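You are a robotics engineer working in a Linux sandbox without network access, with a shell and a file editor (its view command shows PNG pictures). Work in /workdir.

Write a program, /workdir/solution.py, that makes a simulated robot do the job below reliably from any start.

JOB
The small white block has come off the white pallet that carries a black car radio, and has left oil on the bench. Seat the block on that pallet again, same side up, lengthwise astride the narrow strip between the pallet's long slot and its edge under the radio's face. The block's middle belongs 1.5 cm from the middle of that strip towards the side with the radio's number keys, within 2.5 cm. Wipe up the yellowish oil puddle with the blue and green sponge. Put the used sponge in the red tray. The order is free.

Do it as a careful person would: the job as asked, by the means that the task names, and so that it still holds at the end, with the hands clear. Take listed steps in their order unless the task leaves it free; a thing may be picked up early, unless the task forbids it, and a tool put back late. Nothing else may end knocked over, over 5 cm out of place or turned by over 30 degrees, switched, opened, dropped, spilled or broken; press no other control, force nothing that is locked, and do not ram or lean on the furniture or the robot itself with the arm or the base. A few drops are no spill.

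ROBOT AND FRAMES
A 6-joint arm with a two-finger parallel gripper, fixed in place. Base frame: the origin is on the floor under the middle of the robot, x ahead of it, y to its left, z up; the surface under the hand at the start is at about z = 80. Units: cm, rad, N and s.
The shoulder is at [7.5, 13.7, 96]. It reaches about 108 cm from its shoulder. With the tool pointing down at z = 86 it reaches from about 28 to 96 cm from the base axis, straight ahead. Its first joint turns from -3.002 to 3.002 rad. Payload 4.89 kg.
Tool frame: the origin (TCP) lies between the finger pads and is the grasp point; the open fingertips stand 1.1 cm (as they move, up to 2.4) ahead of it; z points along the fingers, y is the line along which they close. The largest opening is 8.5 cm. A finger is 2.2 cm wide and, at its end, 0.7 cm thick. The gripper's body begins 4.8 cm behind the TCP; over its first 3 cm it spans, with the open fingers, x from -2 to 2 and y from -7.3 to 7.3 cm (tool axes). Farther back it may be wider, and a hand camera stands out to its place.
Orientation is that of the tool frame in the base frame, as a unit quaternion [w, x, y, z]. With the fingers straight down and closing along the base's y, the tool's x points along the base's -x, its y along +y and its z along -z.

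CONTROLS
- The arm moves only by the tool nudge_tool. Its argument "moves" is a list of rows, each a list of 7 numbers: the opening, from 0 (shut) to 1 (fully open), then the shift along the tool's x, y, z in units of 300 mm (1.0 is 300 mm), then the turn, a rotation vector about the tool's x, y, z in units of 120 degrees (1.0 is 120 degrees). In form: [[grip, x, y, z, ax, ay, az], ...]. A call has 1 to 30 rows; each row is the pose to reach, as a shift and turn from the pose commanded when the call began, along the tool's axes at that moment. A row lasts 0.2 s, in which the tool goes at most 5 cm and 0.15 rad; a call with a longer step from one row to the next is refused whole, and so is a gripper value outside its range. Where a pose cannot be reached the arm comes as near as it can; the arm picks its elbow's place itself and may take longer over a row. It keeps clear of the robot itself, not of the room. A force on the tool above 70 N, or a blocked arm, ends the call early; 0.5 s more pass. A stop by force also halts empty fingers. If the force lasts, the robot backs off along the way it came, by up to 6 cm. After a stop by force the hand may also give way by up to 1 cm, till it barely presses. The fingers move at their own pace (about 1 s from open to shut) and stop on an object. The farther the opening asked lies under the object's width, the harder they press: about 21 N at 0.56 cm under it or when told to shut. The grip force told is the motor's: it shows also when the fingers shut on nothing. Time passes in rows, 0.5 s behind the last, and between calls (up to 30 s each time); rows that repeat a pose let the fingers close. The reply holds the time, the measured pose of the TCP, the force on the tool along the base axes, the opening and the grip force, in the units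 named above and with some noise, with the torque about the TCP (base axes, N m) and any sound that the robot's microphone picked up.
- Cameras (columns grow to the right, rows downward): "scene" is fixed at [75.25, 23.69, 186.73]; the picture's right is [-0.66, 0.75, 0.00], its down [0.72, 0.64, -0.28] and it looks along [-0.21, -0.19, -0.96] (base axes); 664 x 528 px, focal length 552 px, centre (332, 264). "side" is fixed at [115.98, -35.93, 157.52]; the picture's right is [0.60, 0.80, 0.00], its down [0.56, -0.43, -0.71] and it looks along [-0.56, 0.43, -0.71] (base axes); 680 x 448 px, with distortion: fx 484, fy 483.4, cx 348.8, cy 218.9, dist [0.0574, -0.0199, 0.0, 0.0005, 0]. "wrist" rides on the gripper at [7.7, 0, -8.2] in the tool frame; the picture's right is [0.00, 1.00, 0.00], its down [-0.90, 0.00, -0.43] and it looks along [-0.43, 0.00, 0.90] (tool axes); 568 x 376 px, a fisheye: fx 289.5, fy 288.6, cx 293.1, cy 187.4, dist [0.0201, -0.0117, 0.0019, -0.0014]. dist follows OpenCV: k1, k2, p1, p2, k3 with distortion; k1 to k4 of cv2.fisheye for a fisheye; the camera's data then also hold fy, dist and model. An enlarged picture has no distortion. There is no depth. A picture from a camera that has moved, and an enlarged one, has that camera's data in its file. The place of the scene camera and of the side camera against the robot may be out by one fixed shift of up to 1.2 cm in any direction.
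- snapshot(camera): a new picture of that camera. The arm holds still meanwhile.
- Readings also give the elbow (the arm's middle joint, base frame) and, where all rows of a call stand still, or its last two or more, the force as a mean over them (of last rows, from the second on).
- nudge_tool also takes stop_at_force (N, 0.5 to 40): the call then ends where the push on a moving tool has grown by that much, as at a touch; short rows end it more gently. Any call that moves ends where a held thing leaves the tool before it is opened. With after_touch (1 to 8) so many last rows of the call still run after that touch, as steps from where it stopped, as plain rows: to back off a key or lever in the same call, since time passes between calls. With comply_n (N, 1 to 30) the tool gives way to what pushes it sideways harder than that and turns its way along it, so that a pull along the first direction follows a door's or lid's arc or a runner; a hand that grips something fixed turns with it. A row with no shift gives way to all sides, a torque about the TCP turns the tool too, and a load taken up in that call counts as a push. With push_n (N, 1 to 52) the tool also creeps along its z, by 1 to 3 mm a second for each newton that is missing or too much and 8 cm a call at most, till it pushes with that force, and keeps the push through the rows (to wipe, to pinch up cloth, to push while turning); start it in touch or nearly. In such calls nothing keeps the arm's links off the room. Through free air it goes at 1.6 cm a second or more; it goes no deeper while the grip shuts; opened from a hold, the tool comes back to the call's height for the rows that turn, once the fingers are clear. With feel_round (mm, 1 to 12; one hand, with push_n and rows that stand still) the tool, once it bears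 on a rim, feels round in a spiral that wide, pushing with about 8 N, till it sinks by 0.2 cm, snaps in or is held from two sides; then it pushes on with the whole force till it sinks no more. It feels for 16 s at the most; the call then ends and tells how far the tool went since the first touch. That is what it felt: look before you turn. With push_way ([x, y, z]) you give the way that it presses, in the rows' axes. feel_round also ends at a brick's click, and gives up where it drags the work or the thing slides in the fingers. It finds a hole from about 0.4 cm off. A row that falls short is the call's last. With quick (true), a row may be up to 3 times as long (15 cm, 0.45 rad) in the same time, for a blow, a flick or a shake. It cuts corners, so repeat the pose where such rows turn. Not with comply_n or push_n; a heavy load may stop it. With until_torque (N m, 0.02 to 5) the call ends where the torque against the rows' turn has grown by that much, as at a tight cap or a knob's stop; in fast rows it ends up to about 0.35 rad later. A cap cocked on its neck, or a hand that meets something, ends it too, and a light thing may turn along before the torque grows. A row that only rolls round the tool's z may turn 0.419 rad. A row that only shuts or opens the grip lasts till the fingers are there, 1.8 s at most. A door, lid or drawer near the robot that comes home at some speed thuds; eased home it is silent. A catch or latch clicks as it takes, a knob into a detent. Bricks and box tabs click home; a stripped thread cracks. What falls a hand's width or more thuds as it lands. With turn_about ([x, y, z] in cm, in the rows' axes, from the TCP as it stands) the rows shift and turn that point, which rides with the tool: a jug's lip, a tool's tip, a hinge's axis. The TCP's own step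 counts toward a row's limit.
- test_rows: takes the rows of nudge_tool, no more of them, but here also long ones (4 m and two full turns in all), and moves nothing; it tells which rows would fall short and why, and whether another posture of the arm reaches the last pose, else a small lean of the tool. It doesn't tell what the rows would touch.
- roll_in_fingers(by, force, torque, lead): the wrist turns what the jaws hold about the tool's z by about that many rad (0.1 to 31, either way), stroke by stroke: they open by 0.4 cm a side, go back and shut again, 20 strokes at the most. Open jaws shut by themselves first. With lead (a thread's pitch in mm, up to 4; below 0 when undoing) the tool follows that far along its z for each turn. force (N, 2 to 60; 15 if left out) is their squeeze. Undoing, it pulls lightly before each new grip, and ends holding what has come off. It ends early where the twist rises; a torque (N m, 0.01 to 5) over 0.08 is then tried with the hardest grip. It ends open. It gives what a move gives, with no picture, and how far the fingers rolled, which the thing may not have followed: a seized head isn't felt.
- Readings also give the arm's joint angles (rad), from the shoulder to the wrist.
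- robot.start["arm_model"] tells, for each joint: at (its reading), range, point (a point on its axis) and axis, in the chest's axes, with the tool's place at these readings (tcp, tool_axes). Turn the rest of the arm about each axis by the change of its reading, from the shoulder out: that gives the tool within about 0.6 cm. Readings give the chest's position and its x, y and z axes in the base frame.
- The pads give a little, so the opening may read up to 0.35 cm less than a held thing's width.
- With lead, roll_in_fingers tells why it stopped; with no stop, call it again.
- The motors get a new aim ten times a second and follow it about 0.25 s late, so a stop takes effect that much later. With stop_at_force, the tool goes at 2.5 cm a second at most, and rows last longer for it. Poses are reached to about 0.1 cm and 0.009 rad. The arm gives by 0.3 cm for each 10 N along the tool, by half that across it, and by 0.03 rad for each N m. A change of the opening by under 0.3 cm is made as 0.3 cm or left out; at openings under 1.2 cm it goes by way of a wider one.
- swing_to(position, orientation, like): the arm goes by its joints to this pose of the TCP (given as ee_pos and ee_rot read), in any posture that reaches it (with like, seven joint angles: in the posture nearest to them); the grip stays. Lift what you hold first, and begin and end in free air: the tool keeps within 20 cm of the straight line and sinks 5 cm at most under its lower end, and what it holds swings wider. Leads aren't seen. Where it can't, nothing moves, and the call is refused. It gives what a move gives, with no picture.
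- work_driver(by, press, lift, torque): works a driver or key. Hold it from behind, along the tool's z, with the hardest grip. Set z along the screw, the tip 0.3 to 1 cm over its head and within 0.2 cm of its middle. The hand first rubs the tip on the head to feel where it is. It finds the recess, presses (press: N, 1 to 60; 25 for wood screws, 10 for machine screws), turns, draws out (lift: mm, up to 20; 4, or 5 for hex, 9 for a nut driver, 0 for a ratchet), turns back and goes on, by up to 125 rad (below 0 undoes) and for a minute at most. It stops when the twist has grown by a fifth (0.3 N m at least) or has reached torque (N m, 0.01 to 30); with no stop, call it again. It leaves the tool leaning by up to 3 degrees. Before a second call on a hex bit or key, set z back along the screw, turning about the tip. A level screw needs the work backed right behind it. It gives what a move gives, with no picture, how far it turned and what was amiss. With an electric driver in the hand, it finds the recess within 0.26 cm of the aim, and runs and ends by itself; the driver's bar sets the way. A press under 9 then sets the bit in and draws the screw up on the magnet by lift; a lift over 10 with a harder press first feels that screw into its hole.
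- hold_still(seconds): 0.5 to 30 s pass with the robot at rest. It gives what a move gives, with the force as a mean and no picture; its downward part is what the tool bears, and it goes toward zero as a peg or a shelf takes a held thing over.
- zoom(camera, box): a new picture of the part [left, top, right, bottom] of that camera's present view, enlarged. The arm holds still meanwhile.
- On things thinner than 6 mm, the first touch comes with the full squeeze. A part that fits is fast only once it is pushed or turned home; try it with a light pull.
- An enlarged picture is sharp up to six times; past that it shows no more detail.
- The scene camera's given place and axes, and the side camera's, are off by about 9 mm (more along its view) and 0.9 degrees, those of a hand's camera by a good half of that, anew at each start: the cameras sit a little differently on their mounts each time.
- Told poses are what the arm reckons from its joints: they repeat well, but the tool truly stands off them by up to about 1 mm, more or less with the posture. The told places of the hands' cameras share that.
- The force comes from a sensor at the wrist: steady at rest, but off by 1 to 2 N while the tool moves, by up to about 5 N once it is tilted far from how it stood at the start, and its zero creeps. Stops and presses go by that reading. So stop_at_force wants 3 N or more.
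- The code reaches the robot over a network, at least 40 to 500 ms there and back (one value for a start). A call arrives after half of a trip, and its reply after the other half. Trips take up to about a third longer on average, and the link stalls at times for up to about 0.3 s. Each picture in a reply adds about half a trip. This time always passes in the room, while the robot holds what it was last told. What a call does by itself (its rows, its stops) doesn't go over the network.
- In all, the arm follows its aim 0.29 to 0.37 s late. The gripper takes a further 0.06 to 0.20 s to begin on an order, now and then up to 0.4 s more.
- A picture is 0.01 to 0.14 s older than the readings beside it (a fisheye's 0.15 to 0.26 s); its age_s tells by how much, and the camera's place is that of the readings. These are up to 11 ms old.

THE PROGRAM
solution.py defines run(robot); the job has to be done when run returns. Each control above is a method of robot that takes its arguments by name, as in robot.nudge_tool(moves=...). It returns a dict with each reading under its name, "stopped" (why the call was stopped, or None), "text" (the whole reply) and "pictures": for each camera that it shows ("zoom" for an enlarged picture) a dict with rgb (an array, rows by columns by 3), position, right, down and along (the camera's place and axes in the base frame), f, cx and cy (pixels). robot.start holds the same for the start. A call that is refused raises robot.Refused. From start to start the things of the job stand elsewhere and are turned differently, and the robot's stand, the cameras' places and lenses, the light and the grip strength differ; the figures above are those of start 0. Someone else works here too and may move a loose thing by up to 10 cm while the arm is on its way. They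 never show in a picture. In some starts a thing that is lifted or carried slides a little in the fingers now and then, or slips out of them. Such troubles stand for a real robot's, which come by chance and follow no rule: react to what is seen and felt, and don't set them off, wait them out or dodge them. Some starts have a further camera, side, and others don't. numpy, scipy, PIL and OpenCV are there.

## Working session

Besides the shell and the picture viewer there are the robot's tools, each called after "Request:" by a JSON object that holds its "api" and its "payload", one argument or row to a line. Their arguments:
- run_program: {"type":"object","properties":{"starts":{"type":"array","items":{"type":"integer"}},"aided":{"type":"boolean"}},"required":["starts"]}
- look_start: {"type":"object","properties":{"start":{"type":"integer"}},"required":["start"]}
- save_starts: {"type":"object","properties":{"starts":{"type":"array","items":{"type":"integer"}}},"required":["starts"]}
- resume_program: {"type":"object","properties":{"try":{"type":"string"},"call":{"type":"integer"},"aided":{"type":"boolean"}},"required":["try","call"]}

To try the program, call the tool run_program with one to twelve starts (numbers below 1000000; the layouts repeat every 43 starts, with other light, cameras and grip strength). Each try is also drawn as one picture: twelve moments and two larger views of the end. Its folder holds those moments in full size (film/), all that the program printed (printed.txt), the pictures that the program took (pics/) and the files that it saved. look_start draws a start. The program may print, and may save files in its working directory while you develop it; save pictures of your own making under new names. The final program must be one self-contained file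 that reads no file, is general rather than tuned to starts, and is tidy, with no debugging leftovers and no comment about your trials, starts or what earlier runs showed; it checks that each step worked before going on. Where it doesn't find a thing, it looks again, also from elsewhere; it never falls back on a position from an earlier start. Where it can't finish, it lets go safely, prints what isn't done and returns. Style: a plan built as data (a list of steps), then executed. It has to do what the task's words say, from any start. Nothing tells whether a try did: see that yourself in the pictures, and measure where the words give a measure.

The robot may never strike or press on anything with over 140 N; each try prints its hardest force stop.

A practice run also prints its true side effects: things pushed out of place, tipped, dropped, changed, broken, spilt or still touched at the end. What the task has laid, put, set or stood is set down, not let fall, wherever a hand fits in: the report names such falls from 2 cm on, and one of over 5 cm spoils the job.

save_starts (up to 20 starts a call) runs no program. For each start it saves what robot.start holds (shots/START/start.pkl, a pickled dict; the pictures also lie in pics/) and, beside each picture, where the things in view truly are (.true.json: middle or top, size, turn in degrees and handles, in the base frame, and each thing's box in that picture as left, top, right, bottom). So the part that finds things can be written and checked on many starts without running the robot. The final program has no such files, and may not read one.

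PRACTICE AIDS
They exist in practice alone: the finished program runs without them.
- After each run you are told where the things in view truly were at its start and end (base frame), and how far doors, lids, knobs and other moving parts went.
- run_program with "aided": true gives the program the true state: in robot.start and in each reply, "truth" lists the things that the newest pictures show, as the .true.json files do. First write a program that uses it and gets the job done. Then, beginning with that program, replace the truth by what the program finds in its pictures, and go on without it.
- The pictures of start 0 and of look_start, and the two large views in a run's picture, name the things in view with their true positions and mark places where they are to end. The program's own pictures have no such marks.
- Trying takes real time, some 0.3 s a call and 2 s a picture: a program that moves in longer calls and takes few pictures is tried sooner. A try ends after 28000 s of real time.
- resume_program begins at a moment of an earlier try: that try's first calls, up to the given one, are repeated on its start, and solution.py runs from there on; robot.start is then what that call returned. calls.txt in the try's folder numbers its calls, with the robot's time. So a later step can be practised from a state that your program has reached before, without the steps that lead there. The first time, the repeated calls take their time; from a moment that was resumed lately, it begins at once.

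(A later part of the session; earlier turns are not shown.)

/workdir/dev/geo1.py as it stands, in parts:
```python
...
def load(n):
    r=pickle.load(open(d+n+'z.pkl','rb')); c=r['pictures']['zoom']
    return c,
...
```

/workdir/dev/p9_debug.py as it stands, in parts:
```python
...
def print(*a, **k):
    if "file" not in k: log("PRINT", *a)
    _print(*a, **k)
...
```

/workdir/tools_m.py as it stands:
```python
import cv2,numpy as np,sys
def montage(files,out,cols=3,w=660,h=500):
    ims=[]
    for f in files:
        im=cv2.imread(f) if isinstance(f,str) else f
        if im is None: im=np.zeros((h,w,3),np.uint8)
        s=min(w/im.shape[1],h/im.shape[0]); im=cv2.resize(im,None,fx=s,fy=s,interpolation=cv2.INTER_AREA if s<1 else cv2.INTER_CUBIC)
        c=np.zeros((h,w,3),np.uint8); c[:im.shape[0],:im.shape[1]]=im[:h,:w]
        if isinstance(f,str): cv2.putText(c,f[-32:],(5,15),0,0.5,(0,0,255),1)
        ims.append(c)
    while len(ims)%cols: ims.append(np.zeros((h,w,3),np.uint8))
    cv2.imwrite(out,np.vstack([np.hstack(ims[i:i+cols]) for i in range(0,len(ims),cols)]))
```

```bash
cd /workdir && cat dev/p1_head.py
```

```text
"""Seat the white block on the radio's pallet, wipe up the oil, put the sponge in the red tray.

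Lengths are in cm, angles in rad. A pose is a 4 x 4 matrix in the robot's base frame.
The fixed cameras only say where to look; what is touched is measured with the wrist camera.
"""
import math
from collections import namedtuple
from contextlib import suppress
from itertools import chain, product

import cv2
import numpy as np
from scipy.ndimage import map_coordinates
from scipy.optimize import least_squares
from scipy.spatial.transform import Rotation

BENCH = 80.0
UP = np.array([0.0, 0.0, 1.0])
FINGERS_DOWN = np.diag([-1.0, 1.0, -1.0, 1.0])
FULL_OPENING = 8.5

# Block frame: origin under the block's middle, x towards its lip, y along it, z up.
BLOCK_LENGTH = 5.0
BLOCK_PROFILE = ((-1.3, 0.0), (0.05, 0.0), (0.05, 1.3), (1.3, 1.3), (1.3, 1.8), (-1.3, 1.8))
BLOCK_SCREW = (-0.4, -0.61, 0.55)
BLOCK_GRIP = np.array([-0.95, 0.0, 1.0])

# Seat frame: the frame of the seated block, whose leg stands against the pallet's edge and
# whose lip lies across the strip. x points to the radio, the number keys are towards -y.
PALLET_EDGE, PALLET_TOP = 0.05, 1.2
SLOT_NEAR, SLOT_FAR, SLOT_LENGTH, SLOT_MIDDLE = 1.1, 2.95, 11.8, 1.5
RAIL_NEAR, RAIL_FAR, RAIL_TOP = -8.4, -1.6, 0.4
RADIO_FACE, RADIO_HALF_WIDTH, RADIO_TOP = 3.8, 16.0, 17.0

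SPONGE_SIZES = ((9.0, 6.0, 3.2), (9.0, 3.2, 6.0), (6.0, 3.2, 9.0))
TRAY_SIZE = (16.0, 11.0, 5.5)
TRAY_WALL = 0.3


class Setback(Exception):
    """An action did not have the result it should have; its step starts over."""


class NoWay(Setback):
    """A move was not begun, because it could not be made safely."""


# ---------------------------------------------------------------- geometry

def heading(yaw):
    return np.array([math.cos(yaw), math.sin(yaw), 0.0])


def wrap(angle):
    return (angle + math.pi) % math.tau - math.pi


def frame(position=(0.0, 0.0, 0.0), turn=(0.0, 0.0, 0.0)):
    """The pose with this position and this rotation vector."""
    pose = np.eye(4)
    pose[:3, :3] = cv2.Rodrigues(np.array(turn, float))[0]
    pose[:3, 3] = position
    return pose


def level(position, yaw):
    return frame(position, (0.0, 0.0, yaw))


def shifted(pose, shift):
    return frame(shift) @ pose


def place(pose, points):
    return np.asarray(points, float) @ pose[:3, :3].T + pose[:3, 3]


def yaw_of(pose):
    """The heading of a block, a tray or the tool, told by its y axis."""
    return math.atan2(-pose[0, 1], pose[1, 1])


def roll_of(pose):
    """How far a block is rolled about its length; above zero, the lip is down."""
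    return math.atan2(-pose[2, 0], pose[2, 2])


def turn_between(first, second):
    return Rotation.from_matrix(first[:3, :3].T @ second[:3, :3]).as_rotvec()


def tool_pose(position, yaw, lean=0.0, side=0.0):
    """Fingers down and leaning towards yaw (and to its left by side), the camera behind them."""
    return level(position, yaw) @ frame(turn=(side, -lean, 0)) @ FINGERS_DOWN


def tool_pose_towards(position, yaw, lean, bearing):
    """A tool pose whose fingers lean towards a bearing, whatever its yaw."""
    return tool_pose(position, yaw, lean * math.cos(bearing - yaw), lean * math.sin(bearing - yaw))


def tool_angles(pose):
    """The yaw, lean and side of a tool pose."""
    axis = np.cross(pose[:3, 2], -UP)
    righting = axis * math.acos(np.clip(-pose[2, 2], -1, 1)) / (np.linalg.norm(axis) + 1e-12)
    yaw = yaw_of(frame(turn=righting) @ pose)
    return yaw, righting @ heading(yaw + math.pi / 2), -righting @ heading(yaw)


def drawn_back(pose, distance):
    return pose @ frame((0.0, 0.0, -distance))


def rounded_rectangle(length, width, radii, per_corner=3):
    """Outline, anticlockwise; radii holds the corner radius at the +x and at the -x end."""
    points = []
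    for corner, (sx, sy) in enumerate(((1, 1), (-1, 1), (-1, -1), (1, -1))):
        radius = radii[sx < 0]
        for angle in (corner + np.linspace(0, 1, per_corner)) * math.pi / 2:
            points.append((sx * (length / 2 - radius) + radius * math.cos(angle),
                           sy * (width / 2 - radius) + radius * math.sin(angle)))
    return np.array(points)


def box_points(size, per_corner=3):
    """Lower and upper outline of a box with rounded corners that stands on the origin."""
    outline = rounded_rectangle(size[0], size[1], (0.8, 0.8), per_corner)
    return np.array([(x, y, z) for z in (0.0, size[2]) for x, y in outline])


class Grid:
    """A level raster of points: columns run along x, rows along y."""

    def __init__(self, centre, half, cell):
        self.cell = cell
        self.corner = np.array([centre[0] - half, centre[1] - half, centre[2]])
        steps = np.arange(0.0, 2 * half + cell / 2, cell)
        x, y = np.meshgrid(steps, steps)
        self.points = self.corner + np.dstack([x, y, np.zeros_like(x)])
        self.shape = x.shape

    def point(self, column, row):
        return self.corner + (column * self.cell, row * self.cell, 0.0)

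    def pixels(self, points):
        return (np.asarray(points)[..., :2] - self.corner[:2]) / self.cell

    def disc(self, diameter):
        size = 2 * round(diameter / self.cell / 2) + 1
        return cv2.getStructuringElement(cv2.MORPH_ELLIPSE, (size, size))

    def morph(self, mask, operation, diameter):
        return cv2.morphologyEx(mask.astype(np.uint8), operation, self.disc(diameter)) > 0

    def blobs(self, mask, least, most):
        """The connected parts of a mask whose area lies within these limits (cm2)."""
        count, labels, stats, _ = cv2.connectedComponentsWithStats(mask.astype(np.uint8))
        return [labels == i for i in range(1, count)
                if least <= stats[i, cv2.CC_STAT_AREA] * self.cell ** 2 <= most]

    def ring(self, blob, inner, outer):
        return (self.morph(blob, cv2.MORPH_DILATE, 2 * outer)
                & ~self.morph(blob, cv2.MORPH_DILATE, 2 * inner))


# ---------------------------------------------------------------- pictures

class View:
    """A picture with its camera.

    mount corrects the told pose of the camera. hidden lists the parts that the hand covers, as
    (left, right, top) in focal lengths from the picture's centre, each reaching to its lower edge.
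    past_sponge tells that the sponge in the picture is in the hand, not on the bench.
    """

    def __init__(self, picture, mount=None, hidden=(), past_sponge=False):
        self.rgb = np.asarray(picture["rgb"], np.float32)
        self.told = np.eye(4)
        self.told[:3] = np.column_stack([picture[k] for k in ("right", "down", "along", "position")])
        self.pose = self.told if mount is None else self.told @ mount
        self.focal = np.array([picture["f"], picture.get("fy", picture["f"])])
        self.centre = np.array([picture["cx"], picture["cy"]])
        self.fisheye = picture.get("model") == "fisheye"
        self.dist = picture.get("dist")
        self.hidden, self.past_sponge = hidden, past_sponge

    @property
    def eye(self):
        return self.pose[:3, 3]

    def project(self, points, pose=None):
        """Pixels of these points; far outside the picture for those out of the lens's field."""
        pose = self.pose if pose is None else pose
        local = (np.asarray(points, float) - pose[:3, 3]) @ pose[:3, :3]
        radius = np.hypot(local[..., :1], local[..., 1:2]) + 1e-9
        angle = np.arctan2(radius, local[..., 2:])
        if self.fisheye:
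            bent = angle * np.polyval([*self.dist[::-1], 1.0], angle ** 2)
        else:
            bent = np.tan(angle)
            if self.dist is not None:
                bent = bent * np.polyval([self.dist[4], self.dist[1], self.dist[0], 1.0], bent ** 2)
        pixels = self.centre + self.focal * local[..., :2] / radius * bent
        return np.where(angle < 1.0, pixels, -1e4)

    def ground(self, pixel, height):
        """Where the ray of a pixel of an undistorted picture reaches this height."""
        ray = self.pose[:3, :3] @ [*((pixel - self.centre) / self.focal), 1.0]
        return self.eye + ray * (height - self.eye[2]) / ray[2]

    def shows(self, pixels):
        shown = ((pixels >= 1) & (pixels <= np.array(self.rgb.shape[1::-1]) - 2)).all(axis=-1)
        u, v = np.moveaxis((pixels - self.centre) / self.focal, -1, 0)
        for left, right, top in self.hidden:
            shown &= (u < left) | (u > right) | (v < top)
        return shown


class Overhead:
    """A view redrawn from above on a grid, white-balanced and sorted by colour."""

    def __init__(self, view, grid):
        self.view, self.grid = view, grid
        rgb = cv2.GaussianBlur(view.rgb, (0, 0), 0.7)
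        top = rgb.max(axis=2)
        grey = (top - rgb.min(axis=2) < 0.3 * top) & (top >= 0.55 * np.percentile(top, 90))
        white = np.median(rgb[grey], axis=0) if grey.any() else np.full(3, 200, np.float32)
        pixels = view.project(grid.points).astype(np.float32)
        image = cv2.remap(rgb / white, pixels, None, cv2.INTER_LINEAR)
        self.seen = view.shows(pixels)
        if view.past_sponge:
            self.seen &= ~grid.morph(image.max(axis=2) > 1.2 * image[..., 0] + 0.02, cv2.MORPH_DILATE, 1.6)
        self.image = image * self.seen[..., None]
        r, g, b = self.image.transpose(2, 0, 1)
        self.light = self.image.mean(axis=2)
        greenish = (g - r > 0.16 * g) & (g > 0.15) & (b < 1.04 * g)
        self.green = greenish & (b - r < 0.52 * (g - r))
        self.belt = greenish & ~self.green
        self.blue = (b > 1.15 * g) & (b > 1.4 * r) & (b > 0.2) & (g < 0.62)
        self.red = (r > 1.4 * g) & (r > 1.4 * b) & (r > 0.25) & (b > 0.6 * g)
        self.sponge = self.green | self.blue
        self.pale = (self.light > 0.6) & (np.ptp(self.image, axis=2) < 0.2 * self.light)
        self.dark = self.seen & (self.light < 0.4) & ~(self.sponge | self.belt | self.red)

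    def share(self, mask, region):
        """How much of the visible part of a region lies in a mask."""
        return (mask & region).sum() / max((self.seen & region).sum(), 1)

    def oil(self):
        """Where the bench is tinted olive: less blue than the pale surface around it."""
        weight = self.pale.astype(np.float32)
        window = (round(20 / self.grid.cell),) * 2
        around = cv2.blur(self.image * weight[..., None], window) + 1e-4
        around /= cv2.blur(weight, window)[..., None] + 1e-4
        r, g, b = (self.image / around + 1e-4).transpose(2, 0, 1)
        tint = 1 - b / g
        strong = self.grid.morph(self.seen & ((tint > 0.5) | self.green), cv2.MORPH_DILATE, 1.5)
        return self.seen & ~strong & (tint > 0.075) & (abs(r / g - 0.97) < 0.1) & (g > 0.55)


# ---------------------------------------------------------------- spotting things by colour

Spot = namedtuple("Spot", "score position detail")


def spot_trays(top):
    grid = top.grid
    red = grid.morph(top.red, cv2.MORPH_CLOSE, 1.5)
    return [Spot(min(blob.sum() * grid.cell ** 2 / 180, 1.0), grid.points[blob].mean(axis=0), None)
            for blob in grid.blobs(grid.morph(red, cv2.MORPH_OPEN, 1.0), 50, 600)]


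def spot_sponges(top):
    grid, spots = top.grid, []
    for blob in grid.blobs(grid.morph(grid.morph(top.sponge, cv2.MORPH_CLOSE, 0.8),
                                      cv2.MORPH_OPEN, 2.0), 18, 150):
        area = blob.sum() * grid.cell ** 2
        free = top.share(top.pale | top.red, grid.ring(blob, 1.0, 2.5))
        green = min(0.3 + top.share(top.green, blob), 1.0)
        if free > 0.35:
            spots.append(Spot(min(area / 55, 1.0) * free * green, grid.points[blob].mean(axis=0), None))
    return spots


def spot_puddles(top):
    """Olive patches on clear bench; the detail is the patch's outline."""
    grid, spots = top.grid, []
    oil = top.oil()
    for blob in grid.blobs(grid.morph(grid.morph(oil, cv2.MORPH_CLOSE, 1.5), cv2.MORPH_OPEN, 0.7), 2, 120):
        points = grid.points[blob]
        hull = cv2.convexHull(points[:, :2].astype(np.float32))
        filled = cv2.fillConvexPoly(np.zeros(grid.shape, np.uint8),
                                    np.round(grid.pixels(hull)).astype(np.int32), 1) > 0
        ring = grid.ring(filled, 0.7, 2.0)
        clear = top.share(top.pale & ~oil, ring)
        if clear > 0.7 and ring.any() and top.seen[ring].mean() > 0.6:
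            tint = 1 - top.image[blob][:, 2].mean() / top.image[blob][:, 1].mean()
            score = clear * min(cv2.contourArea(hull) / 15, 1.0) * min(tint / 0.2, 1.0)
            spots.append(Spot(score, grid.points[filled].mean(axis=0), hull[:, 0].astype(float)))
    return spots


def spot_seats(top):
    """Long slots in a white pallet with the black radio beside them; the detail is the seat."""
    grid, spots = top.grid, []
    for blob in grid.blobs(top.belt, 3, 30):
        points = grid.points[blob]
        centre = points.mean(axis=0)
        along, across = np.linalg.svd(points - centre, full_matrices=False)[2][:2]
        length, width = np.ptp(points @ along), np.ptp(points @ across)
        white = top.share(top.light > 0.55, grid.ring(blob, 0.4, 0.9))
        if not (8 < length < 14 and width < 2.8 and white > 0.5):
            continue
        lengthwise, crosswise = (grid.points - centre) @ along, (grid.points - centre) @ across
        black = [top.share(top.dark, (abs(lengthwise) < 8) & (abs(side * crosswise - 6) < 3.5))
                 for side in (1, -1)]
        if abs(black[0] - black[1]) > 0.2:
            inward = across * np.sign(black[0] - black[1])
            seat = level((*centre[:2], BENCH), math.atan2(inward[1], inward[0]))
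            seat = seat @ frame((-(SLOT_NEAR + SLOT_FAR) / 2, -SLOT_MIDDLE, 0))
            spots.append(Spot(abs(black[0] - black[1]) * white, seat[:3, 3], seat))
    return spots


def spot_blocks(top, most=4):
    """Patches of the block's size that are whiter than an even, pale surround."""
    grid = top.grid
    white = top.image.min(axis=2)
    x, y = (Grid((0, 0, 0), 5, grid.cell).points[..., k] for k in (0, 1))
    best = np.full(grid.shape, -1.0, np.float32)
    for yaw in np.arange(0, math.pi, math.pi / 12):
        along = x * math.cos(yaw) + y * math.sin(yaw)
        across = y * math.cos(yaw) - x * math.sin(yaw)
        ends, sides = (abs(across) < 1.2), (abs(along) < 2.4)
        parts = [(abs(along) < 2.2) & (abs(across) < 1.0),
                 ends & (abs(along - 3.6) < 0.6), ends & (abs(along + 3.6) < 0.6),
                 sides & (abs(across - 2.4) < 0.6), sides & (abs(across + 2.4) < 0.6)]
        middle, *around = [cv2.filter2D(white, -1, (p / p.sum()).astype(np.float32)) for p in parts]
        best = np.maximum(best, np.where(middle > 0.85, middle - np.max(around, axis=0), -1))
    distance = np.hypot(x, y)
    ring = ((distance > 3.7) & (distance < 5)).astype(np.float32)
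    seen, total, squares = (cv2.filter2D(top.seen * white ** k, -1, ring / ring.sum()) for k in (0, 1, 2))
    seen = np.maximum(seen, 0.5)
    score = best / (1 + np.maximum(squares / seen - (total / seen) ** 2, 0) / 0.08 ** 2)
    rows, columns = np.nonzero((score == cv2.dilate(score, grid.disc(5))) & (score > 0.02))
    spots = [Spot(float(score[r, c]), grid.point(c, r), None) for r, c in zip(rows, columns)]
    return sorted(spots, key=lambda spot: -spot.score)[:most]


Fit = namedtuple("Fit", "pose size match seen")


def fit_box(top, colour, covers, size, near):
    """The upright box whose outline best matches the patch of a colour next to a point.

    covers marks what may be in front of the box. match is the overlap of patch and outline,
    seen the part of the outline in which the colour shows.
    """
    grid, eye = top.grid, top.view.eye
    blobs = grid.blobs(grid.morph(colour, cv2.MORPH_OPEN, 0.6), 6, 900)
    if not blobs:
        return None
    gaps = [np.linalg.norm(grid.points[blob][:, :2] - near[:2], axis=1).min() for blob in blobs]
    patch = np.any([blob for blob, gap in zip(blobs, gaps) if gap < min(gaps) + size[1] / 2], axis=0)
    weight = np.where(patch, 1.0, np.where(covers | ~top.seen, 0.0, -1.0)).astype(np.float32)
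    position = np.array([*grid.points[patch].mean(axis=0)[:2], BENCH])
    corners = box_points(size)
    yaws = np.arange(0, math.pi, 0.1)
    for _ in range(3):
        trials = []
        for yaw in yaws:
            points = place(level(position, yaw), corners)
            points = eye + (points - eye) * (eye[2] - grid.corner[2]) / (eye[2] - points[:, 2:])
            outline = cv2.convexHull(np.round(grid.pixels(points) * 16).astype(np.int32))
            origin = outline.min(axis=(0, 1)) // 16
            shape = cv2.fillConvexPoly(np.zeros((outline.max(axis=(0, 1)) // 16 - origin + 2)[::-1], np.uint8),
                                       outline - origin * 16, 255, cv2.LINE_AA, 4) > 160
            total = cv2.filter2D(weight, -1, shape.astype(np.float32), anchor=(0, 0),
                                 borderType=cv2.BORDER_CONSTANT)
            row, column = np.unravel_index(total.argmax(), total.shape)
            trials.append((total[row, column], yaw, (column - origin[0], row - origin[1]), shape, row, column))
        _, yaw, shift, shape, row, column = max(trials, key=lambda trial: trial[0])
        position = position + np.array([*shift, 0]) * grid.cell
        yaws = yaw + np.arange(-0.16, 0.17, 0.02)
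    covered = weight[row:row + shape.shape[0], column:column + shape.shape[1]]
    covered = covered[shape[:covered.shape[0], :covered.shape[1]]]
    hits = (covered > 0).sum()
    return Fit(level(position, yaw), size, hits / (patch.sum() + (covered < 0).sum()), hits / shape.sum())
```

```bash
cd /workdir && python3 show.py 19.129 all | sed -n 150,260p | grep -v '^  ' ; cat dev/p9_debug.py; cat dev/x_inject.py
```

```text
Refused: row 1 steps farther than a row can; nothing moved
move 3 [81.81  4.74 89.81] yaw 2.63 lean 0.65 side -0.00 6.8 0.1 {} None
choose look at it 0.0
choose get there 0.0
move 20 [81.86  4.61 90.  ] yaw 2.63 lean 0.65 side -0.00 6.8 0.0 {} None
PRINT setback: row 1 steps farther than a row can; nothing moved
Traceback (most recent call last):
Refused: row 1 steps farther than a row can; nothing moved
move 2 [81.87  4.58 90.21] yaw 2.63 lean 0.65 side -0.01 6.8 0.1 {} None
jaws 8.5 8.51 0.0
choose look at it 0.0
choose get there 0.0
move 20 [ 76.2    6.72 101.32] yaw 0.44 lean 0.09 side 0.01 8.51 0.1 {} None
move 3 [ 75.22   7.12 102.97] yaw 0.11 lean 0.00 side -0.00 8.51 0.1 {} None
PIC 14 call 72 snapshot  [(B[75.0, 9.3, 80.7], 51.0, 45), (S[40.2, 12.0, 81.6]), (T[73.2, -20.3, 82.7], 4.0, 0)]
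others [(0.12, array([75.,  9.])), (0.03, array([69., 29.])), (0.03, array([82., 26.])), (0.03, array([92.,  1.]))]
PIC 15 call 74 zoom  [(B[75.0, 9.3, 80.7], 51.0, 45), (S[40.2, 12.0, 81.6]), (T[73.2, -20.3, 82.7], 4.0, 0)]
first look [77.7  7.4 81. ] [(14.8, 0.97), (14.8, 0.97)]
choose look at it 0.0
choose get there 0.0
move 8 [75.13  9.29 92.44] yaw 0.93 lean -0.00 side 0.00 8.51 0.0 {} None
PIC 16 call 77 zoom  [(B[75.0, 9.3, 80.7], 51.0, 45), (S[40.2, 12.0, 81.6]), (T[73.2, -20.3, 82.7], 4.0, 0)]
fits 14.9 0.97 [75.02  9.3  80.47] yaw 51.6 roll 46.9 pitch -1.1 flat 14.4 0.96
two looks 0.92 [75.01  9.28 80.52] yaw 51.4 roll 45.0 pitch -0.3
seated? -16.37 5.49 -0.12 1.808
choose take the block 2.08
transfer 0.0 -0.72 [75.4   9.51 80.9 ] yaw -44.7 roll 3.7 pitch 0.0
choose get there 0.0
move 16 [72.35 11.37 85.86] yaw 2.47 lean -0.73 side 0.00 8.51 0.0 {} None
jaws 6.7 6.73 0.0
PIC 17 call 82 zoom  [(B[75.0, 9.3, 80.7], 51.0, 45), (S[40.2, 12.0, 81.6]), (T[73.2, -20.3, 82.7], 4.0, 0)]
fits 13.9 0.96 [75.04  9.21 80.62] yaw 51.5 roll 46.7 pitch -0.5 flat 13.6 0.95
hover 0.95 [75.03  9.21 80.62] yaw 51.6 roll 44.8 pitch -0.2
move 3 [73.41 10.49 84.34] yaw 2.48 lean -0.71 side -0.00 6.73 0.1 {} None
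move 6 [74.82  9.42 82.48] yaw 2.47 lean -0.71 side -0.00 6.73 0.0 {g: 4.0} None
jaws 4.25 5.0 22.9
choose get there 0.0
move 20 [74.38  9.21 84.02] yaw 1.28 lean -0.21 side -0.01 5.0 22.6 {g: 12.0} None
move 7 [74.69  8.77 84.08] yaw 0.79 lean 0.01 side 0.00 5.0 21.9 {g: 12.0} None
move 9 [74.69  8.77 82.34] yaw 0.79 lean 0.01 side 0.00 5.0 22.0 {g: 4.0} stopped in row 9: TOUCH
set down at -0.19 [75.4   9.49 80.75] yaw -44.8 roll 3.6 pitch 0.1
jaws 6.2 6.19 0.0
move 5 [74.68  8.76 90.79] yaw 0.79 lean 0.01 side 0.00 6.19 0.0 {} None
jaws 8.5 8.47 0.0
choose look at it 0.0
choose get there 0.0
move 6 [ 72.96   9.18 103.  ] yaw 0.13 lean -0.00 side 0.00 8.47 0.1 {} None
PIC 18 call 97 snapshot  [(B[75.5, 9.5, 80.9], -45.0, 0), (S[40.2, 12.0, 81.6]), (T[73.2, -20.3, 82.7], 4.0, 0)]
others [(0.18, array([75., 10.])), (0.05, array([ 84., -12.])), (0.04, array([ 62., -12.])), (0.03, array([67., 31.]))]
PIC 19 call 99 zoom  [(B[75.5, 9.5, 80.9], -45.0, 0), (S[40.2, 12.0, 81.6]), (T[73.2, -20.3, 82.7], 4.0, 0)]
first look [75.4  9.5 80.8] [(13.9, 0.93), (13.9, 0.93)]
choose look at it 0.0
choose get there 0.0
move 8 [75.57  9.43 92.73] yaw 0.94 lean -0.00 side 0.00 8.51 0.1 {} None
PIC 20 call 102 zoom  [(B[75.5, 9.5, 80.9], -45.0, 0), (S[40.2, 12.0, 81.6]), (T[73.2, -20.3, 82.7], 4.0, 0)]
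fits 13.5 0.94 [75.48  9.4  80.81] yaw -44.5 roll -1.2 pitch -0.9 flat 12.9 0.93
two looks 0.89 [75.47  9.4  80.8 ] yaw -44.3 roll -0.4 pitch -0.1
seated? -16.03 5.88 -0.1 0.009
choose take the block 0.0
transfer 0.0 0.37 [87.76 13.47 82.5 ] yaw -44.7 roll -0.0 pitch 0.0
choose get there 0.0
move 5 [73.28  7.14 86.69] yaw 0.80 lean 0.37 side -0.00 8.51 0.1 {} None
jaws 6.7 6.73 0.1
PIC 21 call 107 zoom  [(B[75.5, 9.5, 80.9], -45.0, 0), (S[40.2, 12.0, 81.6]), (T[73.2, -20.3, 82.7], 4.0, 0)]
fits 12.9 0.93 [75.47  9.47 80.78] yaw -44.4 roll -1.1 pitch -0.3 flat 12.6 0.93
hover 0.92 [75.46  9.46 80.78] yaw -44.3 roll -0.5 pitch -0.1
move 2 [73.68  7.72 84.89] yaw 0.80 lean 0.37 side 0.00 6.69 0.1 {} None
move 6 [74.33  8.34 82.56] yaw 0.80 lean 0.37 side 0.00 6.69 0.1 {g: 4.0} None
jaws 4.25 5.0 25.7
choose get there 0.0
move 16 [86.64 12.4  84.3 ] yaw 0.80 lean 0.37 side 0.00 5.0 25.3 {g: 12.0} None
PIC 22 call 114 zoom  [(B[87.8, 13.5, 82.6], -45.0, 0), (S[40.2, 12.0, 81.6]), (T[73.2, -20.3, 82.7], 4.0, 0)]


import time as _time
_LOG = open("log.txt", "w")
def log(*a):
    print(*a, file=_LOG, flush=True)
def trace(e):
    import traceback
    if isinstance(e, Setback): return ""
    _print("EXCEPTION", repr(e))
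    return traceback.format_exc()
def describe(p):
    if p[2, 2] < 0:
        return "%s yaw %.2f lean %.2f side %.2f" % (np.round(p[:3, 3], 2), *tool_angles(p))
    return "%s yaw %.1f" % (np.round(p[:3, 3], 2), math.degrees(yaw_of(p)))
def describe_block(p):
    return "%s yaw %.1f roll %.1f pitch %.1f" % (np.round(place(p, BLOCK.middle), 2), math.degrees(wrap(yaw_of(p) - math.pi / 2)), math.degrees(roll_of(p)), math.degrees(p[2, 1]))
class _Spy:
    def __init__(s, robot): s.r = robot; s.n = 0; s.pics = 0
    def __getattr__(s, k):
        f = getattr(s.r, k)
        if k not in ("nudge_tool", "snapshot", "zoom", "hold_still"): return f
        def g(**kw):
            r = f(**kw); s.n += 1
            if k in ("snapshot", "zoom"):
                import pickle
                s.pics += 1
                pickle.dump({"pictures": r["pictures"], "truth": r.get("truth")}, open("p%02d.pkl" % s.pics, "wb"))
                log("PIC", s.pics, "call", s.n, k, kw, [(t["name"][:8], t.get("centre"), t.get("yaw"), t.get("tilt")) for t in r.get("truth") or [] if t["name"] in ("small white edge block", "sponge", "reject tray")])
            elif k == "nudge_tool" and (r["stopped"] or "stop_at_force" in kw or "push_n" in kw or "ound" in r["text"]):
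                log("   call", s.n, "t", r["time_s"], "F", r["ft_force"], [l for l in r["text"].splitlines() if "ound" in l])
            return r
        return g
_run = run
_print = print
def print(*a, **k):
    if "file" not in k: log("PRINT", *a)
    _print(*a, **k)
def run(robot):
    t = _time.process_time()
    _run(_Spy(robot))
    log("cpu", _time.process_time() - t)
XS=[84.9,95.4,87.2,76.2,87.5,51.4,92.1,55.1,91.5,86.7,79.0,81.9,89.4,81.8,90.2,61.1,84.9,55.1,83.6,58.8]
YS=[0.9,1.5,-1.6,-1.1,5.5,-59,-2.9,54,3,1,-4.6,6.1,3,2.5,-3.4,56.4,8.1,-60.8,-3.4,54.3]
def fake_slip(hand):
    o=hand.arm.opening; hand.arm.jaws(8.5 if hand.load.name=='sponge' else 6.5); hand.arm.settle(); hand.arm.opening=o
    hand.arm.grip_force=0
    raise Setback("STAGED slip")
def once(cls,name,f):
    old=getattr(cls,name)
    used=[]
    def new(self,*a):
        if used: return old(self,*a)
        used.append(1); f(self)
    setattr(cls,name,new)
def block_at(x,z,roll=0,yaw=0,y=0):
    def f(s):
        s.arm.move(s.room.seat@frame((-4.5,y,z+.3))@np.linalg.inv(s.hold),s.room.seat@frame((x,y,z),(0,roll,yaw))@np.linalg.inv(s.hold),pace=.5,turn=.05,stop_at_force=6); fake_slip(s.hand)
    once(BlockWork,'bring_to_seat',f)
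def block_high(z,roll):
    def f(s):
        s.arm.move(shifted(s.arm.pose,z*UP)@frame(turn=(0,roll,0)),pace=1); fake_slip(s.hand)
    once(BlockWork,'carry_block',f)
def sponge_wipe(share):
    def f(s):
        w=s.plan_strokes(); s.hand.travel(shifted(s.arm.blend(w[0],w[1],[share])[0],2*UP)); fake_slip(s.hand)
    once(SpongeWork,'wipe',f)
def sponge_tray(x,y):
    def f(s):
        s.arm.move(shifted(s.arm.pose,s.tray[:3,:2]@(x,y)),pace=1); fake_slip(s.hand)
    once(SpongeWork,'lay_sponge_down',f)
def experiment(robot):
    b=[t['centre'] for t in robot.start['truth'] if t['name']=='small white edge block'][0]
    k=int(np.argmin(np.hypot(np.array(XS)-b[0],np.array(YS)-b[1])))
    robot.r.start['pictures'].pop('side',None)
    log('SCENARIO',k,list(robot.start['pictures']))
    for f,*a in SCEN.get(k,()): f(*a)
    _run(robot)
```

```bash
cd /workdir && cat show.py | head -30; ls; d=$(ls -d */*19*129* 2>/dev/null | head); echo $d; ls runs 2>/dev/null | tail -3
```

```text
import sys,re,pickle,glob
sys.path.insert(0,'.')
from tools_m import montage
import cv2,numpy as np
r,_,s=sys.argv[1].partition('.'); d=glob.glob(f'runs/{int(r):03d}_start{s or "*"}')[0]
if len(sys.argv)>2 and sys.argv[2]=='p':
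    ims=[]
    for n in sys.argv[3:]:
        p=list(pickle.load(open(f'{d}/p{int(n):02d}.pkl','rb'))['pictures'].values())[0]; im=np.ascontiguousarray(p['rgb'][...,::-1]); cv2.putText(im,n,(5,30),0,1,(0,0,255),2); ims.append(im)
    c=min(len(ims),3 if len(ims)<=9 else 4); montage(ims,'tmp/a.png',c,500 if c<4 else 420,500 if max(i.shape[0] for i in ims)>400 and c<4 else 420 if c==4 else 335)
else:
    for l in open(f'{d}/log.txt'):
        l=re.sub(r'np.float\d+\(([^)]*)\)',r'\1',l.rstrip()); l=l.replace("{'camera': 'wrist'}",'').replace('the force on the tool changed by as much as was asked; the commanded pose now lies on the row\'s line, as far along as the tool got','TOUCH').replace("'stop_at_force'",'g')
        l=re.sub(r"\{'camera': 'wrist', 'box': [^}]*\}",'',l).replace(', None, None','').replace("'small wh', ",'B').replace("'sponge', ",'S').replace("'reject t', ",'T')
        if 'all' not in sys.argv: l=re.sub(r', \(S\[.*','',l) if 'zoom' in l else l
        if 'all' not in sys.argv and (re.match(r'choose (get|look).* 0\.\d+$',l) or l.startswith('jaws 8.5') or (l.startswith('move') and l.endswith('None') and 'push' not in l) or (l.startswith('   call') and l.endswith('[]'))): continue
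        if l.strip() and ('all' in sys.argv or not l.startswith(('fits','others','pallet','choose look'))): print(l[:190])
build.py
dev
dev_bak1
dev_bak2
digest.py
exp.py
pics
runs
shots
show.py
solution.py
start0
tab.py
tmp
tools_m.py
runs/019_start129
019_start132
019_start133
019_start134
```

```bash
cd /workdir && ls runs/019_start129; sed -n 50,75p runs/019_start129/calls.txt | cut -c1-400; python3 - <<'E'
import pickle
s=pickle.load(open('shots/0/start.pkl','rb'))
m=s['arm_model']
for k,v in m.items(): print(k,v)
E
```

```text
calls.txt
film
film.png
log.txt
p01.pkl
p02.pkl
p03.pkl
p04.pkl
p05.pkl
p06.pkl
p07.pkl
p08.pkl
p09.pkl
p10.pkl
p11.pkl
p12.pkl
p13.pkl
p14.pkl
p15.pkl
p16.pkl
p17.pkl
p18.pkl
p19.pkl
p20.pkl
p21.pkl
p22.pkl
p23.pkl
p24.pkl
p25.pkl
p26.pkl
p27.pkl
p28.pkl
p29.pkl
p30.pkl
p31.pkl
p32.pkl
p33.pkl
p34.pkl
p35.pkl
p36.pkl
p37.pkl
p38.pkl
p39.pkl
p40.pkl
pics
printed.txt
solution.py
50 81.6 s nudge_tool
51 83.0 s nudge_tool
52 84.2 s hold_still
53 85.4 s hold_still
54 86.5 s hold_still
55 88.1 s nudge_tool
56 89.3 s hold_still
57 90.7 s nudge_tool
58 91.8 s nudge_tool
59 93.1 s hold_still
60 94.1 s nudge_tool
61 95.1 s nudge_tool
62 96.5 s hold_still
63 97.5 s nudge_tool
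64 98.5 s nudge_tool
65 99.9 s hold_still
66 100.9 s nudge_tool
67 102.3 s nudge_tool
68 103.5 s hold_still
69 108.3 s nudge_tool
70 109.7 s nudge_tool
71 110.9 s hold_still
72 111.1 s snapshot
73 112.7 s hold_still
74 112.8 s zoom
75 116.1 s nudge_tool
at [-0.11118, -0.02094, 0.0, 1.65684, 1.63555, 1.57132, -0.11118]
range [[-2.96706, 2.96706], [-1.65806, 1.95477], [0.0, 0.0], [0.03491, 2.86234], [-1.15192, 4.76475], [-2.96706, 2.96706], [-3.05433, 3.05433]]
point [[6.0, 0.0, 0.0], [7.53, 13.71, 0.0], [7.53, 13.71, 0.0], [5.19, 0.79, 42.49], [44.07, -3.55, 39.94], [45.48, 9.07, 39.94], [55.41, 7.96, 29.94]]
axis [[0.0, 0.0, 1.0], [0.111, 0.9938, 0.0], [0.0, 0.0, 0.0], [0.111, 0.9938, 0.0], [-0.111, -0.9938, 0.0], [-0.9938, 0.111, 0.0003], [-0.0004, -0.0005, -1.0]]
slides [False, False, False, False, False, False, False]
tcp [55.41, 7.95, 15.73]
tool_axes [[-1.0, 0.0001, 0.0004], [0.0001, 1.0, -0.0005], [-0.0004, -0.0005, -1.0]]
```

```bash
cd /workdir && python3 show.py 19.132 | cut -c1-170; cat tmp/x.py | tail -5
```

```text
SCENARIO 3 ['scene', 'wrist']
sighting spot_seats 0.74 [93.9 20.7 80. ]
PIC 1 call 3 zoom  [(B[76.2, -1.1, 80.9], 57.0, 0)
PIC 2 call 6 zoom  [(B[76.2, -1.1, 80.9], 57.0, 0)
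PIC 3 call 9 zoom  [(B[76.2, -1.1, 80.9], 57.0, 0)
PIC 4 call 12 zoom  [(B[76.2, -1.1, 80.9], 57.0, 0)
mount [-0.35 -0.18 -0.65] [-0.0062 -0.0004  0.0043] [94.63 20.18 79.94] yaw 44.8 0.57
sighting spot_blocks 0.14 [76.2 -1.  81. ]
PIC 5 call 15 snapshot  [(B[76.2, -1.1, 80.9], 57.0, 0), (S[72.3, 11.0, 81.6]), (T[95.0, -38.1, 82.7], -36.0, 0)]
PIC 6 call 17 zoom  [(B[76.2, -1.1, 80.9], 57.0, 0)
first look [76.2 -1.  81. ] [(12.6, 0.91), (12.1, 0.9)]
PIC 7 call 20 zoom  [(B[76.2, -1.1, 80.9], 57.0, 0)
two looks 0.89 [76.28 -1.14 80.77] yaw 56.8 roll -0.1 pitch -0.2
seated? -28.03 -2.22 -0.13 1.781
choose take the block 0.2
transfer 0.0 0.36 [91.43 17.01 82.5 ] yaw -45.2 roll -0.0 pitch 0.0
jaws 6.7 6.72 0.0
PIC 8 call 25 zoom  [(B[76.2, -1.1, 80.9], 57.0, 0)
hover 0.95 [76.29 -1.15 80.83] yaw 56.8 roll -0.0 pitch -0.1
jaws 4.25 5.0 20.8
move 20 [87.6  10.82 84.25] yaw 1.23 lean 0.36 side 0.01 3.97 0.8 {g: 12.0} stopped in row 20: the held thing left the tool; the commanded pose is now the measured one
PRINT setback: the thing slipped out of the fingers
jaws 6.7 6.75 0.1
PIC 9 call 39 snapshot  [(B[87.3, 11.6, 80.9], -18.0, 0), (S[72.3, 11.0, 81.6]), (T[95.0, -38.1, 82.7], -36.0, 0)]
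PIC 10 call 41 zoom  [(B[87.3, 11.6, 80.9], -18.0, 0)
first look [88.1 12.3 81. ] [(14.1, 0.94), (14.0, 0.94)]
PIC 11 call 44 zoom  [(B[87.3, 11.6, 80.9], -18.0, 0)
two looks 0.91 [87.39 11.55 80.75] yaw -17.9 roll -0.2 pitch 0.0
seated? -11.21 -1.03 -0.15 0.477
choose take the block 0.05
transfer 0.0 0.36 [91.43 17.01 82.5 ] yaw -45.2 roll -0.0 pitch 0.0
jaws 6.7 6.72 0.0
PIC 12 call 49 zoom  [(B[87.3, 11.6, 80.9], -18.0, 0)
hover 0.95 [87.38 11.55 80.8 ] yaw -17.9 roll -0.2 pitch 0.1
jaws 4.25 5.0 20.8
move 10 [87.37 10.56 84.17] yaw 1.18 lean 0.37 side -0.00 4.29 0.2 {g: 12.0} stopped in row 4: the held thing left the tool; the commanded pose is now the measured one
PRINT setback: the thing slipped out of the fingers
jaws 6.7 6.67 0.0
PIC 13 call 63 snapshot  [(B[88.0, 11.3, 80.9], -13.0, 0), (S[72.3, 11.0, 81.6]), (T[95.0, -38.1, 82.7], -36.0, 0)]
PIC 14 call 65 zoom  [(B[88.0, 11.3, 80.9], -13.0, 0)
first look [88. 12. 81.] [(15.2, 0.98), (15.1, 0.97)]
PIC 15 call 68 zoom  [(B[88.0, 11.3, 80.9], -13.0, 0)
two looks 0.94 [88.16 11.25 80.77] yaw -13.3 roll -0.2 pitch -0.0
seated? -10.87 -1.78 -0.13 0.557
choose take the block 0.06
transfer 0.0 0.36 [91.43 17.01 82.5 ] yaw -45.2 roll -0.0 pitch 0.0
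jaws 6.7 6.72 0.0
PIC 16 call 73 zoom  [(B[88.0, 11.3, 80.9], -13.0, 0)
hover 0.95 [88.16 11.26 80.8 ] yaw -13.3 roll -0.2 pitch -0.0
jaws 4.25 5.0 20.6
jaws 6.5 6.51 0.1
PRINT setback: STAGED slip
jaws 6.7 6.8 0.0
PIC 17 call 91 snapshot  [(B[93.2, 22.2, 82.1], -46.0, 0), (S[72.3, 11.0, 81.6]), (T[95.0, -38.1, 82.7], -36.0, 0)]
PIC 18 call 93 zoom  [(B[93.2, 22.2, 82.1], -46.0, 0)
first look [93.1 22.2 81. ] [(8.6, 0.86), (8.1, 0.84)]
PIC 19 call 96 zoom  [(B[93.2, 22.2, 82.1], -46.0, 0)
two looks 0.88 [93.31 22.16 82.  ] yaw -45.9 roll -0.3 pitch -0.3
seated? 0.47 2.33 1.1 0.013
choose take the block 0.01
transfer 0.0 0.37 [91.43 17.01 82.5 ] yaw -45.2 roll -0.0 pitch 0.0
jaws 6.7 6.72 0.0
PIC 20 call 101 zoom  [(B[93.2, 22.2, 82.1], -46.0, 0)
hover 0.93 [93.3  22.17 82.01] yaw -45.8 roll -0.5 pitch -0.1
jaws 4.25 5.0 20.0
PIC 21 call 108 zoom  [(B[91.4, 16.9, 82.3], -45.0, 2)
hold 0.88 0.45 [91.69 17.06 82.12] yaw -45.4 roll 1.1 pitch -0.4 expected [91.42 16.97 82.47] yaw -45.3 roll -0.2 pitch -0.4
move 12 [93.57 19.2  83.32] yaw 0.79 lean 0.38 side -0.00 5.0 19.6 {g: 4.0} stopped in row 12: TOUCH
edge at [0.27 0.06 0.8 ]
move 6 [93.56 19.15 82.87] yaw 0.79 lean 0.39 side 0.00 5.0 20.5 {g: 4.0} stopped in row 5: TOUCH
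set down at 0.35 [94.77 20.37 81.26] yaw -44.9 roll -0.0 pitch 0.1
jaws 6.2 6.24 0.1
PIC 22 call 119 snapshot  [(B[94.6, 20.1, 80.9], -45.0, 0), (S[72.3, 11.0, 81.6]), (T[95.0, -38.1, 82.7], -36.0, 0)]
PIC 23 call 121 zoom  [(B[94.6, 20.1, 80.9], -45.0, 0)
first look [94.8 20.4 81.3] [(9.8, 0.92), (6.7, 0.78)]
PIC 24 call 124 zoom  [(B[94.6, 20.1, 80.9], -45.0, 0)
two looks 0.87 [94.69 20.04 80.82] yaw -45.2 roll -0.0 pitch 0.0
seated? -0.05 -0.14 -0.08 0.002
sighting spot_puddles 0.75 [63.9 -4.  81. ]
PIC 25 call 127 snapshot  [(B[94.6, 20.1, 80.9], -45.0, 0), (S[72.3, 11.0, 81.6]), (T[95.0, -38.1, 82.7], -36.0, 0)]
puddles [(0.65, array([63.8, -4.4, 80. ]), array([6.8, 5.7]))]
sighting spot_trays 1.0 [ 94.8 -40.   81. ]
PIC 26 call 130 snapshot  [(B[94.6, 20.1, 80.9], -45.0, 0), (S[72.3, 11.0, 81.6]), (T[95.0, -38.1, 82.7], -36.0, 0)]
tray ('[ 95.12 -38.31  80.  ] yaw 52.7', 0.96, 0.96)
sighting spot_sponges 1.0 [72.  10.9 81. ]
PIC 27 call 133 snapshot  [(B[94.6, 20.1, 80.9], -45.0, 0), (S[72.3, 11.0, 81.6]), (T[95.0, -38.1, 82.7], -36.0, 0)]
sponge ('[72.73 10.7  80.  ] yaw 77.9', (9.0, 6.0, 3.2), 0.91, 0.93)
choose take the sponge 0.12
PIC 28 call 136 snapshot  [(B[94.6, 20.1, 80.9], -45.0, 0), (S[72.3, 11.0, 81.6]), (T[95.0, -38.1, 82.7], -36.0, 0)]
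sponge ('[72.55 10.86 80.  ] yaw 74.5', (9.0, 6.0, 3.2), 0.93, 0.97)
choose take the sponge 0.11
jaws 4.5 4.67 6.6
choose wipe 0.2
move 6 [70.09 -8.15 83.64] yaw 1.05 lean -0.00 side -0.00 4.64 6.2 {g: 4.0} stopped in row 6: TOUCH
move 15 [57.9  -1.   83.23] yaw 1.05 lean 0.00 side -0.01 4.67 6.4 {'push_n': 6.0} None
move 1 [57.81 -1.02 83.15] yaw 1.05 lean 0.00 side -0.01 4.67 7.1 {'push_n': 6.0} None
move 15 [69.82 -8.13 83.07] yaw 1.04 lean 0.00 side 0.01 4.67 6.7 {'push_n': 6.0} None
move 1 [70.13 -8.22 83.07] yaw 1.05 lean 0.00 side 0.00 4.67 7.4 {'push_n': 6.0} None
move 15 [57.98 -1.13 83.12] yaw 1.05 lean -0.01 side -0.01 4.67 7.1 {'push_n': 6.0} None
PIC 29 call 153 snapshot  [(B[94.6, 20.1, 80.9], -45.0, 0), (S[55.7, 5.4, 83.3]), (T[95.0, -38.1, 82.7], -36.0, 0)]
oil left 0.0 seen 1.0
choose reach into the tray -0.02
PIC 30 call 157 snapshot  [(B[94.6, 20.1, 80.9], -45.0, 0), (S[95.3, -38.5, 89.8]), (T[95.0, -38.1, 82.7], -36.0, 0)]
tray ('[ 95.3 -38.3  80. ] yaw 53.9', 0.96, 0.46)
PRINT setback: STAGED slip
PIC 31 call 167 snapshot  [(B[94.6, 20.1, 80.9], -45.0, 0), (S[95.4, -38.3, 82.0]), (T[95.0, -38.1, 82.7], -36.0, 0)]
sponge looks 62.75
PIC 32 call 171 snapshot  [(B[94.6, 20.1, 80.9], -45.0, 0), (S[95.4, -38.3, 82.0]), (T[95.0, -38.1, 82.7], -36.0, 0)]
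tray ('[ 95.22 -38.34  80.  ] yaw 52.7', 0.93, 0.72)
sponge in tray 46.0 0.0
PIC 33 call 174 snapshot  [(B[94.6, 20.1, 80.9], -45.0, 0), (S[95.4, -38.3, 82.0]), (T[95.0, -38.1, 82.7], -36.0, 0)]
sponge ('[ 95.75 -38.54  80.  ] yaw 144.4', (9.0, 6.0, 3.2), 0.97, 0.83)
choose take the sponge inf
PRINT setback: there is no safe way to take the sponge
PIC 34 call 179 snapshot  [(B[94.6, 20.1, 80.9], -45.0, 0), (S[95.4, -38.3, 82.0]), (T[95.0, -38.1, 82.7], -36.0, 0)]
tray ('[ 95.06 -38.3   80.  ] yaw 53.9', 0.93, 0.72)
sponge in tray 45.8 0.0
PIC 35 call 182 snapshot  [(B[94.6, 20.1, 80.9], -45.0, 0), (S[95.4, -38.3, 82.0]), (T[95.0, -38.1, 82.7], -36.0, 0)]
sponge ('[ 95.68 -38.46  80.  ] yaw 144.4', (9.0, 6.0, 3.2), 0.97, 0.85)
choose take the sponge -0.01
PIC 36 call 185 snapshot  [(B[94.6, 20.1, 80.9], -45.0, 0), (S[95.4, -38.3, 82.0]), (T[95.0, -38.1, 82.7], -36.0, 0)]
sponge ('[ 95.66 -38.56  80.  ] yaw 144.4', (9.0, 6.0, 3.2), 0.95, 0.88)
choose take the sponge -0.1
jaws 4.5 4.67 6.6
choose reach into the tray -0.37
PIC 37 call 194 snapshot  [(B[94.6, 20.1, 80.9], -45.0, 0), (S[95.4, -37.4, 89.1]), (T[95.1, -38.2, 82.7], -36.0, 0)]
tray ('[ 95.42 -38.28  80.  ] yaw 53.9', 0.96, 0.35)
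move 16 [ 93.9  -36.43  83.48] yaw -0.64 lean 0.24 side 0.05 4.67 6.9 {g: 4.0} stopped in row 16: TOUCH
sponge down at -0.16
PIC 38 call 200 snapshot  [(B[94.6, 20.1, 80.9], -45.0, 0), (S[95.3, -37.3, 82.0]), (T[95.1, -38.2, 82.7], -36.0, 0)]
sponge looks 54.1875
PIC 39 call 205 snapshot  [(B[94.6, 20.1, 80.9], -45.0, 0), (S[95.3, -37.3, 82.0]), (T[95.1, -38.2, 82.7], -36.0, 0)]
tray ('[ 95.06 -38.24  80.  ] yaw 53.9', 0.93, 0.73)
sponge in tray 42.7 0.0
PIC 40 call 208 snapshot  [(B[94.6, 20.1, 80.9], -45.0, 0), (S[95.3, -37.3, 82.0]), (T[95.1, -38.2, 82.7], -36.0, 0)]
PIC 41 call 210 zoom  [(B[94.6, 20.1, 80.9], -45.0, 0)
first look [94.7 20.  80.8] [(9.5, 0.9), (5.6, 0.73)]
PIC 42 call 213 zoom  [(B[94.6, 20.1, 80.9], -45.0, 0)
two looks 0.88 [94.69 20.06 80.83] yaw -45.2 roll -0.0 pitch 0.0
seated? -0.03 -0.13 -0.07 0.001
PRINT done: the pallet is found and measured
PRINT done: the block is seated on the pallet
PRINT done: the oil is wiped up
PRINT done: the sponge is laid in the red tray
PRINT done: the block is in its seat at the end
PRINT done: the hand is clear of the work
cpu 29.993841648
 1:[(block_at,-0.5,2.2,0.15,0),(sponge_tray,0,0)],
 3:[(block_at,0.4,1.6,0,0,2.5),(sponge_tray,0,0)],
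 4:[(block_at,-2.0,2.5,-0.1,0.5),(sponge_tray,0,-7.5)],
 5:[(block_high,3.5,0.5),(sponge_tray,2,1)],
}
```

```bash
cd /workdir && python3 show.py 19.134 | cut -c1-170 | grep -n -B6 -A3 'slipped'
```

```text
46-transfer 0.0 0.36 [ 66.58 -52.26  82.5 ] yaw -90.8 roll -0.0 pitch 0.0
47-jaws 6.7 6.73 0.0
48-PIC 16 call 76 zoom  [(B[48.4, -60.0, 80.9], -91.0, 0)
49-hover 0.92 [ 48.46 -59.89  80.9 ] yaw -91.3 roll -0.3 pitch 0.1
50-jaws 4.25 5.0 22.8
51-move 20 [ 49.74 -58.89  84.09] yaw -0.02 lean 0.36 side -0.00 4.11 0.1 {g: 12.0} stopped in row 7: the held thing left the tool; the commanded pose is now the measured on
52:PRINT setback: the thing slipped out of the fingers
53-jaws 6.7 6.73 0.0
54-PIC 17 call 90 snapshot  [(B[51.5, -59.3, 80.7], -91.0, 45), (S[29.1, -27.2, 81.6]), (T[25.3, -77.7, 82.7], 39.0, 0)]
55-PIC 18 call 92 zoom  [(B[51.5, -59.3, 80.7], -91.0, 45)
```

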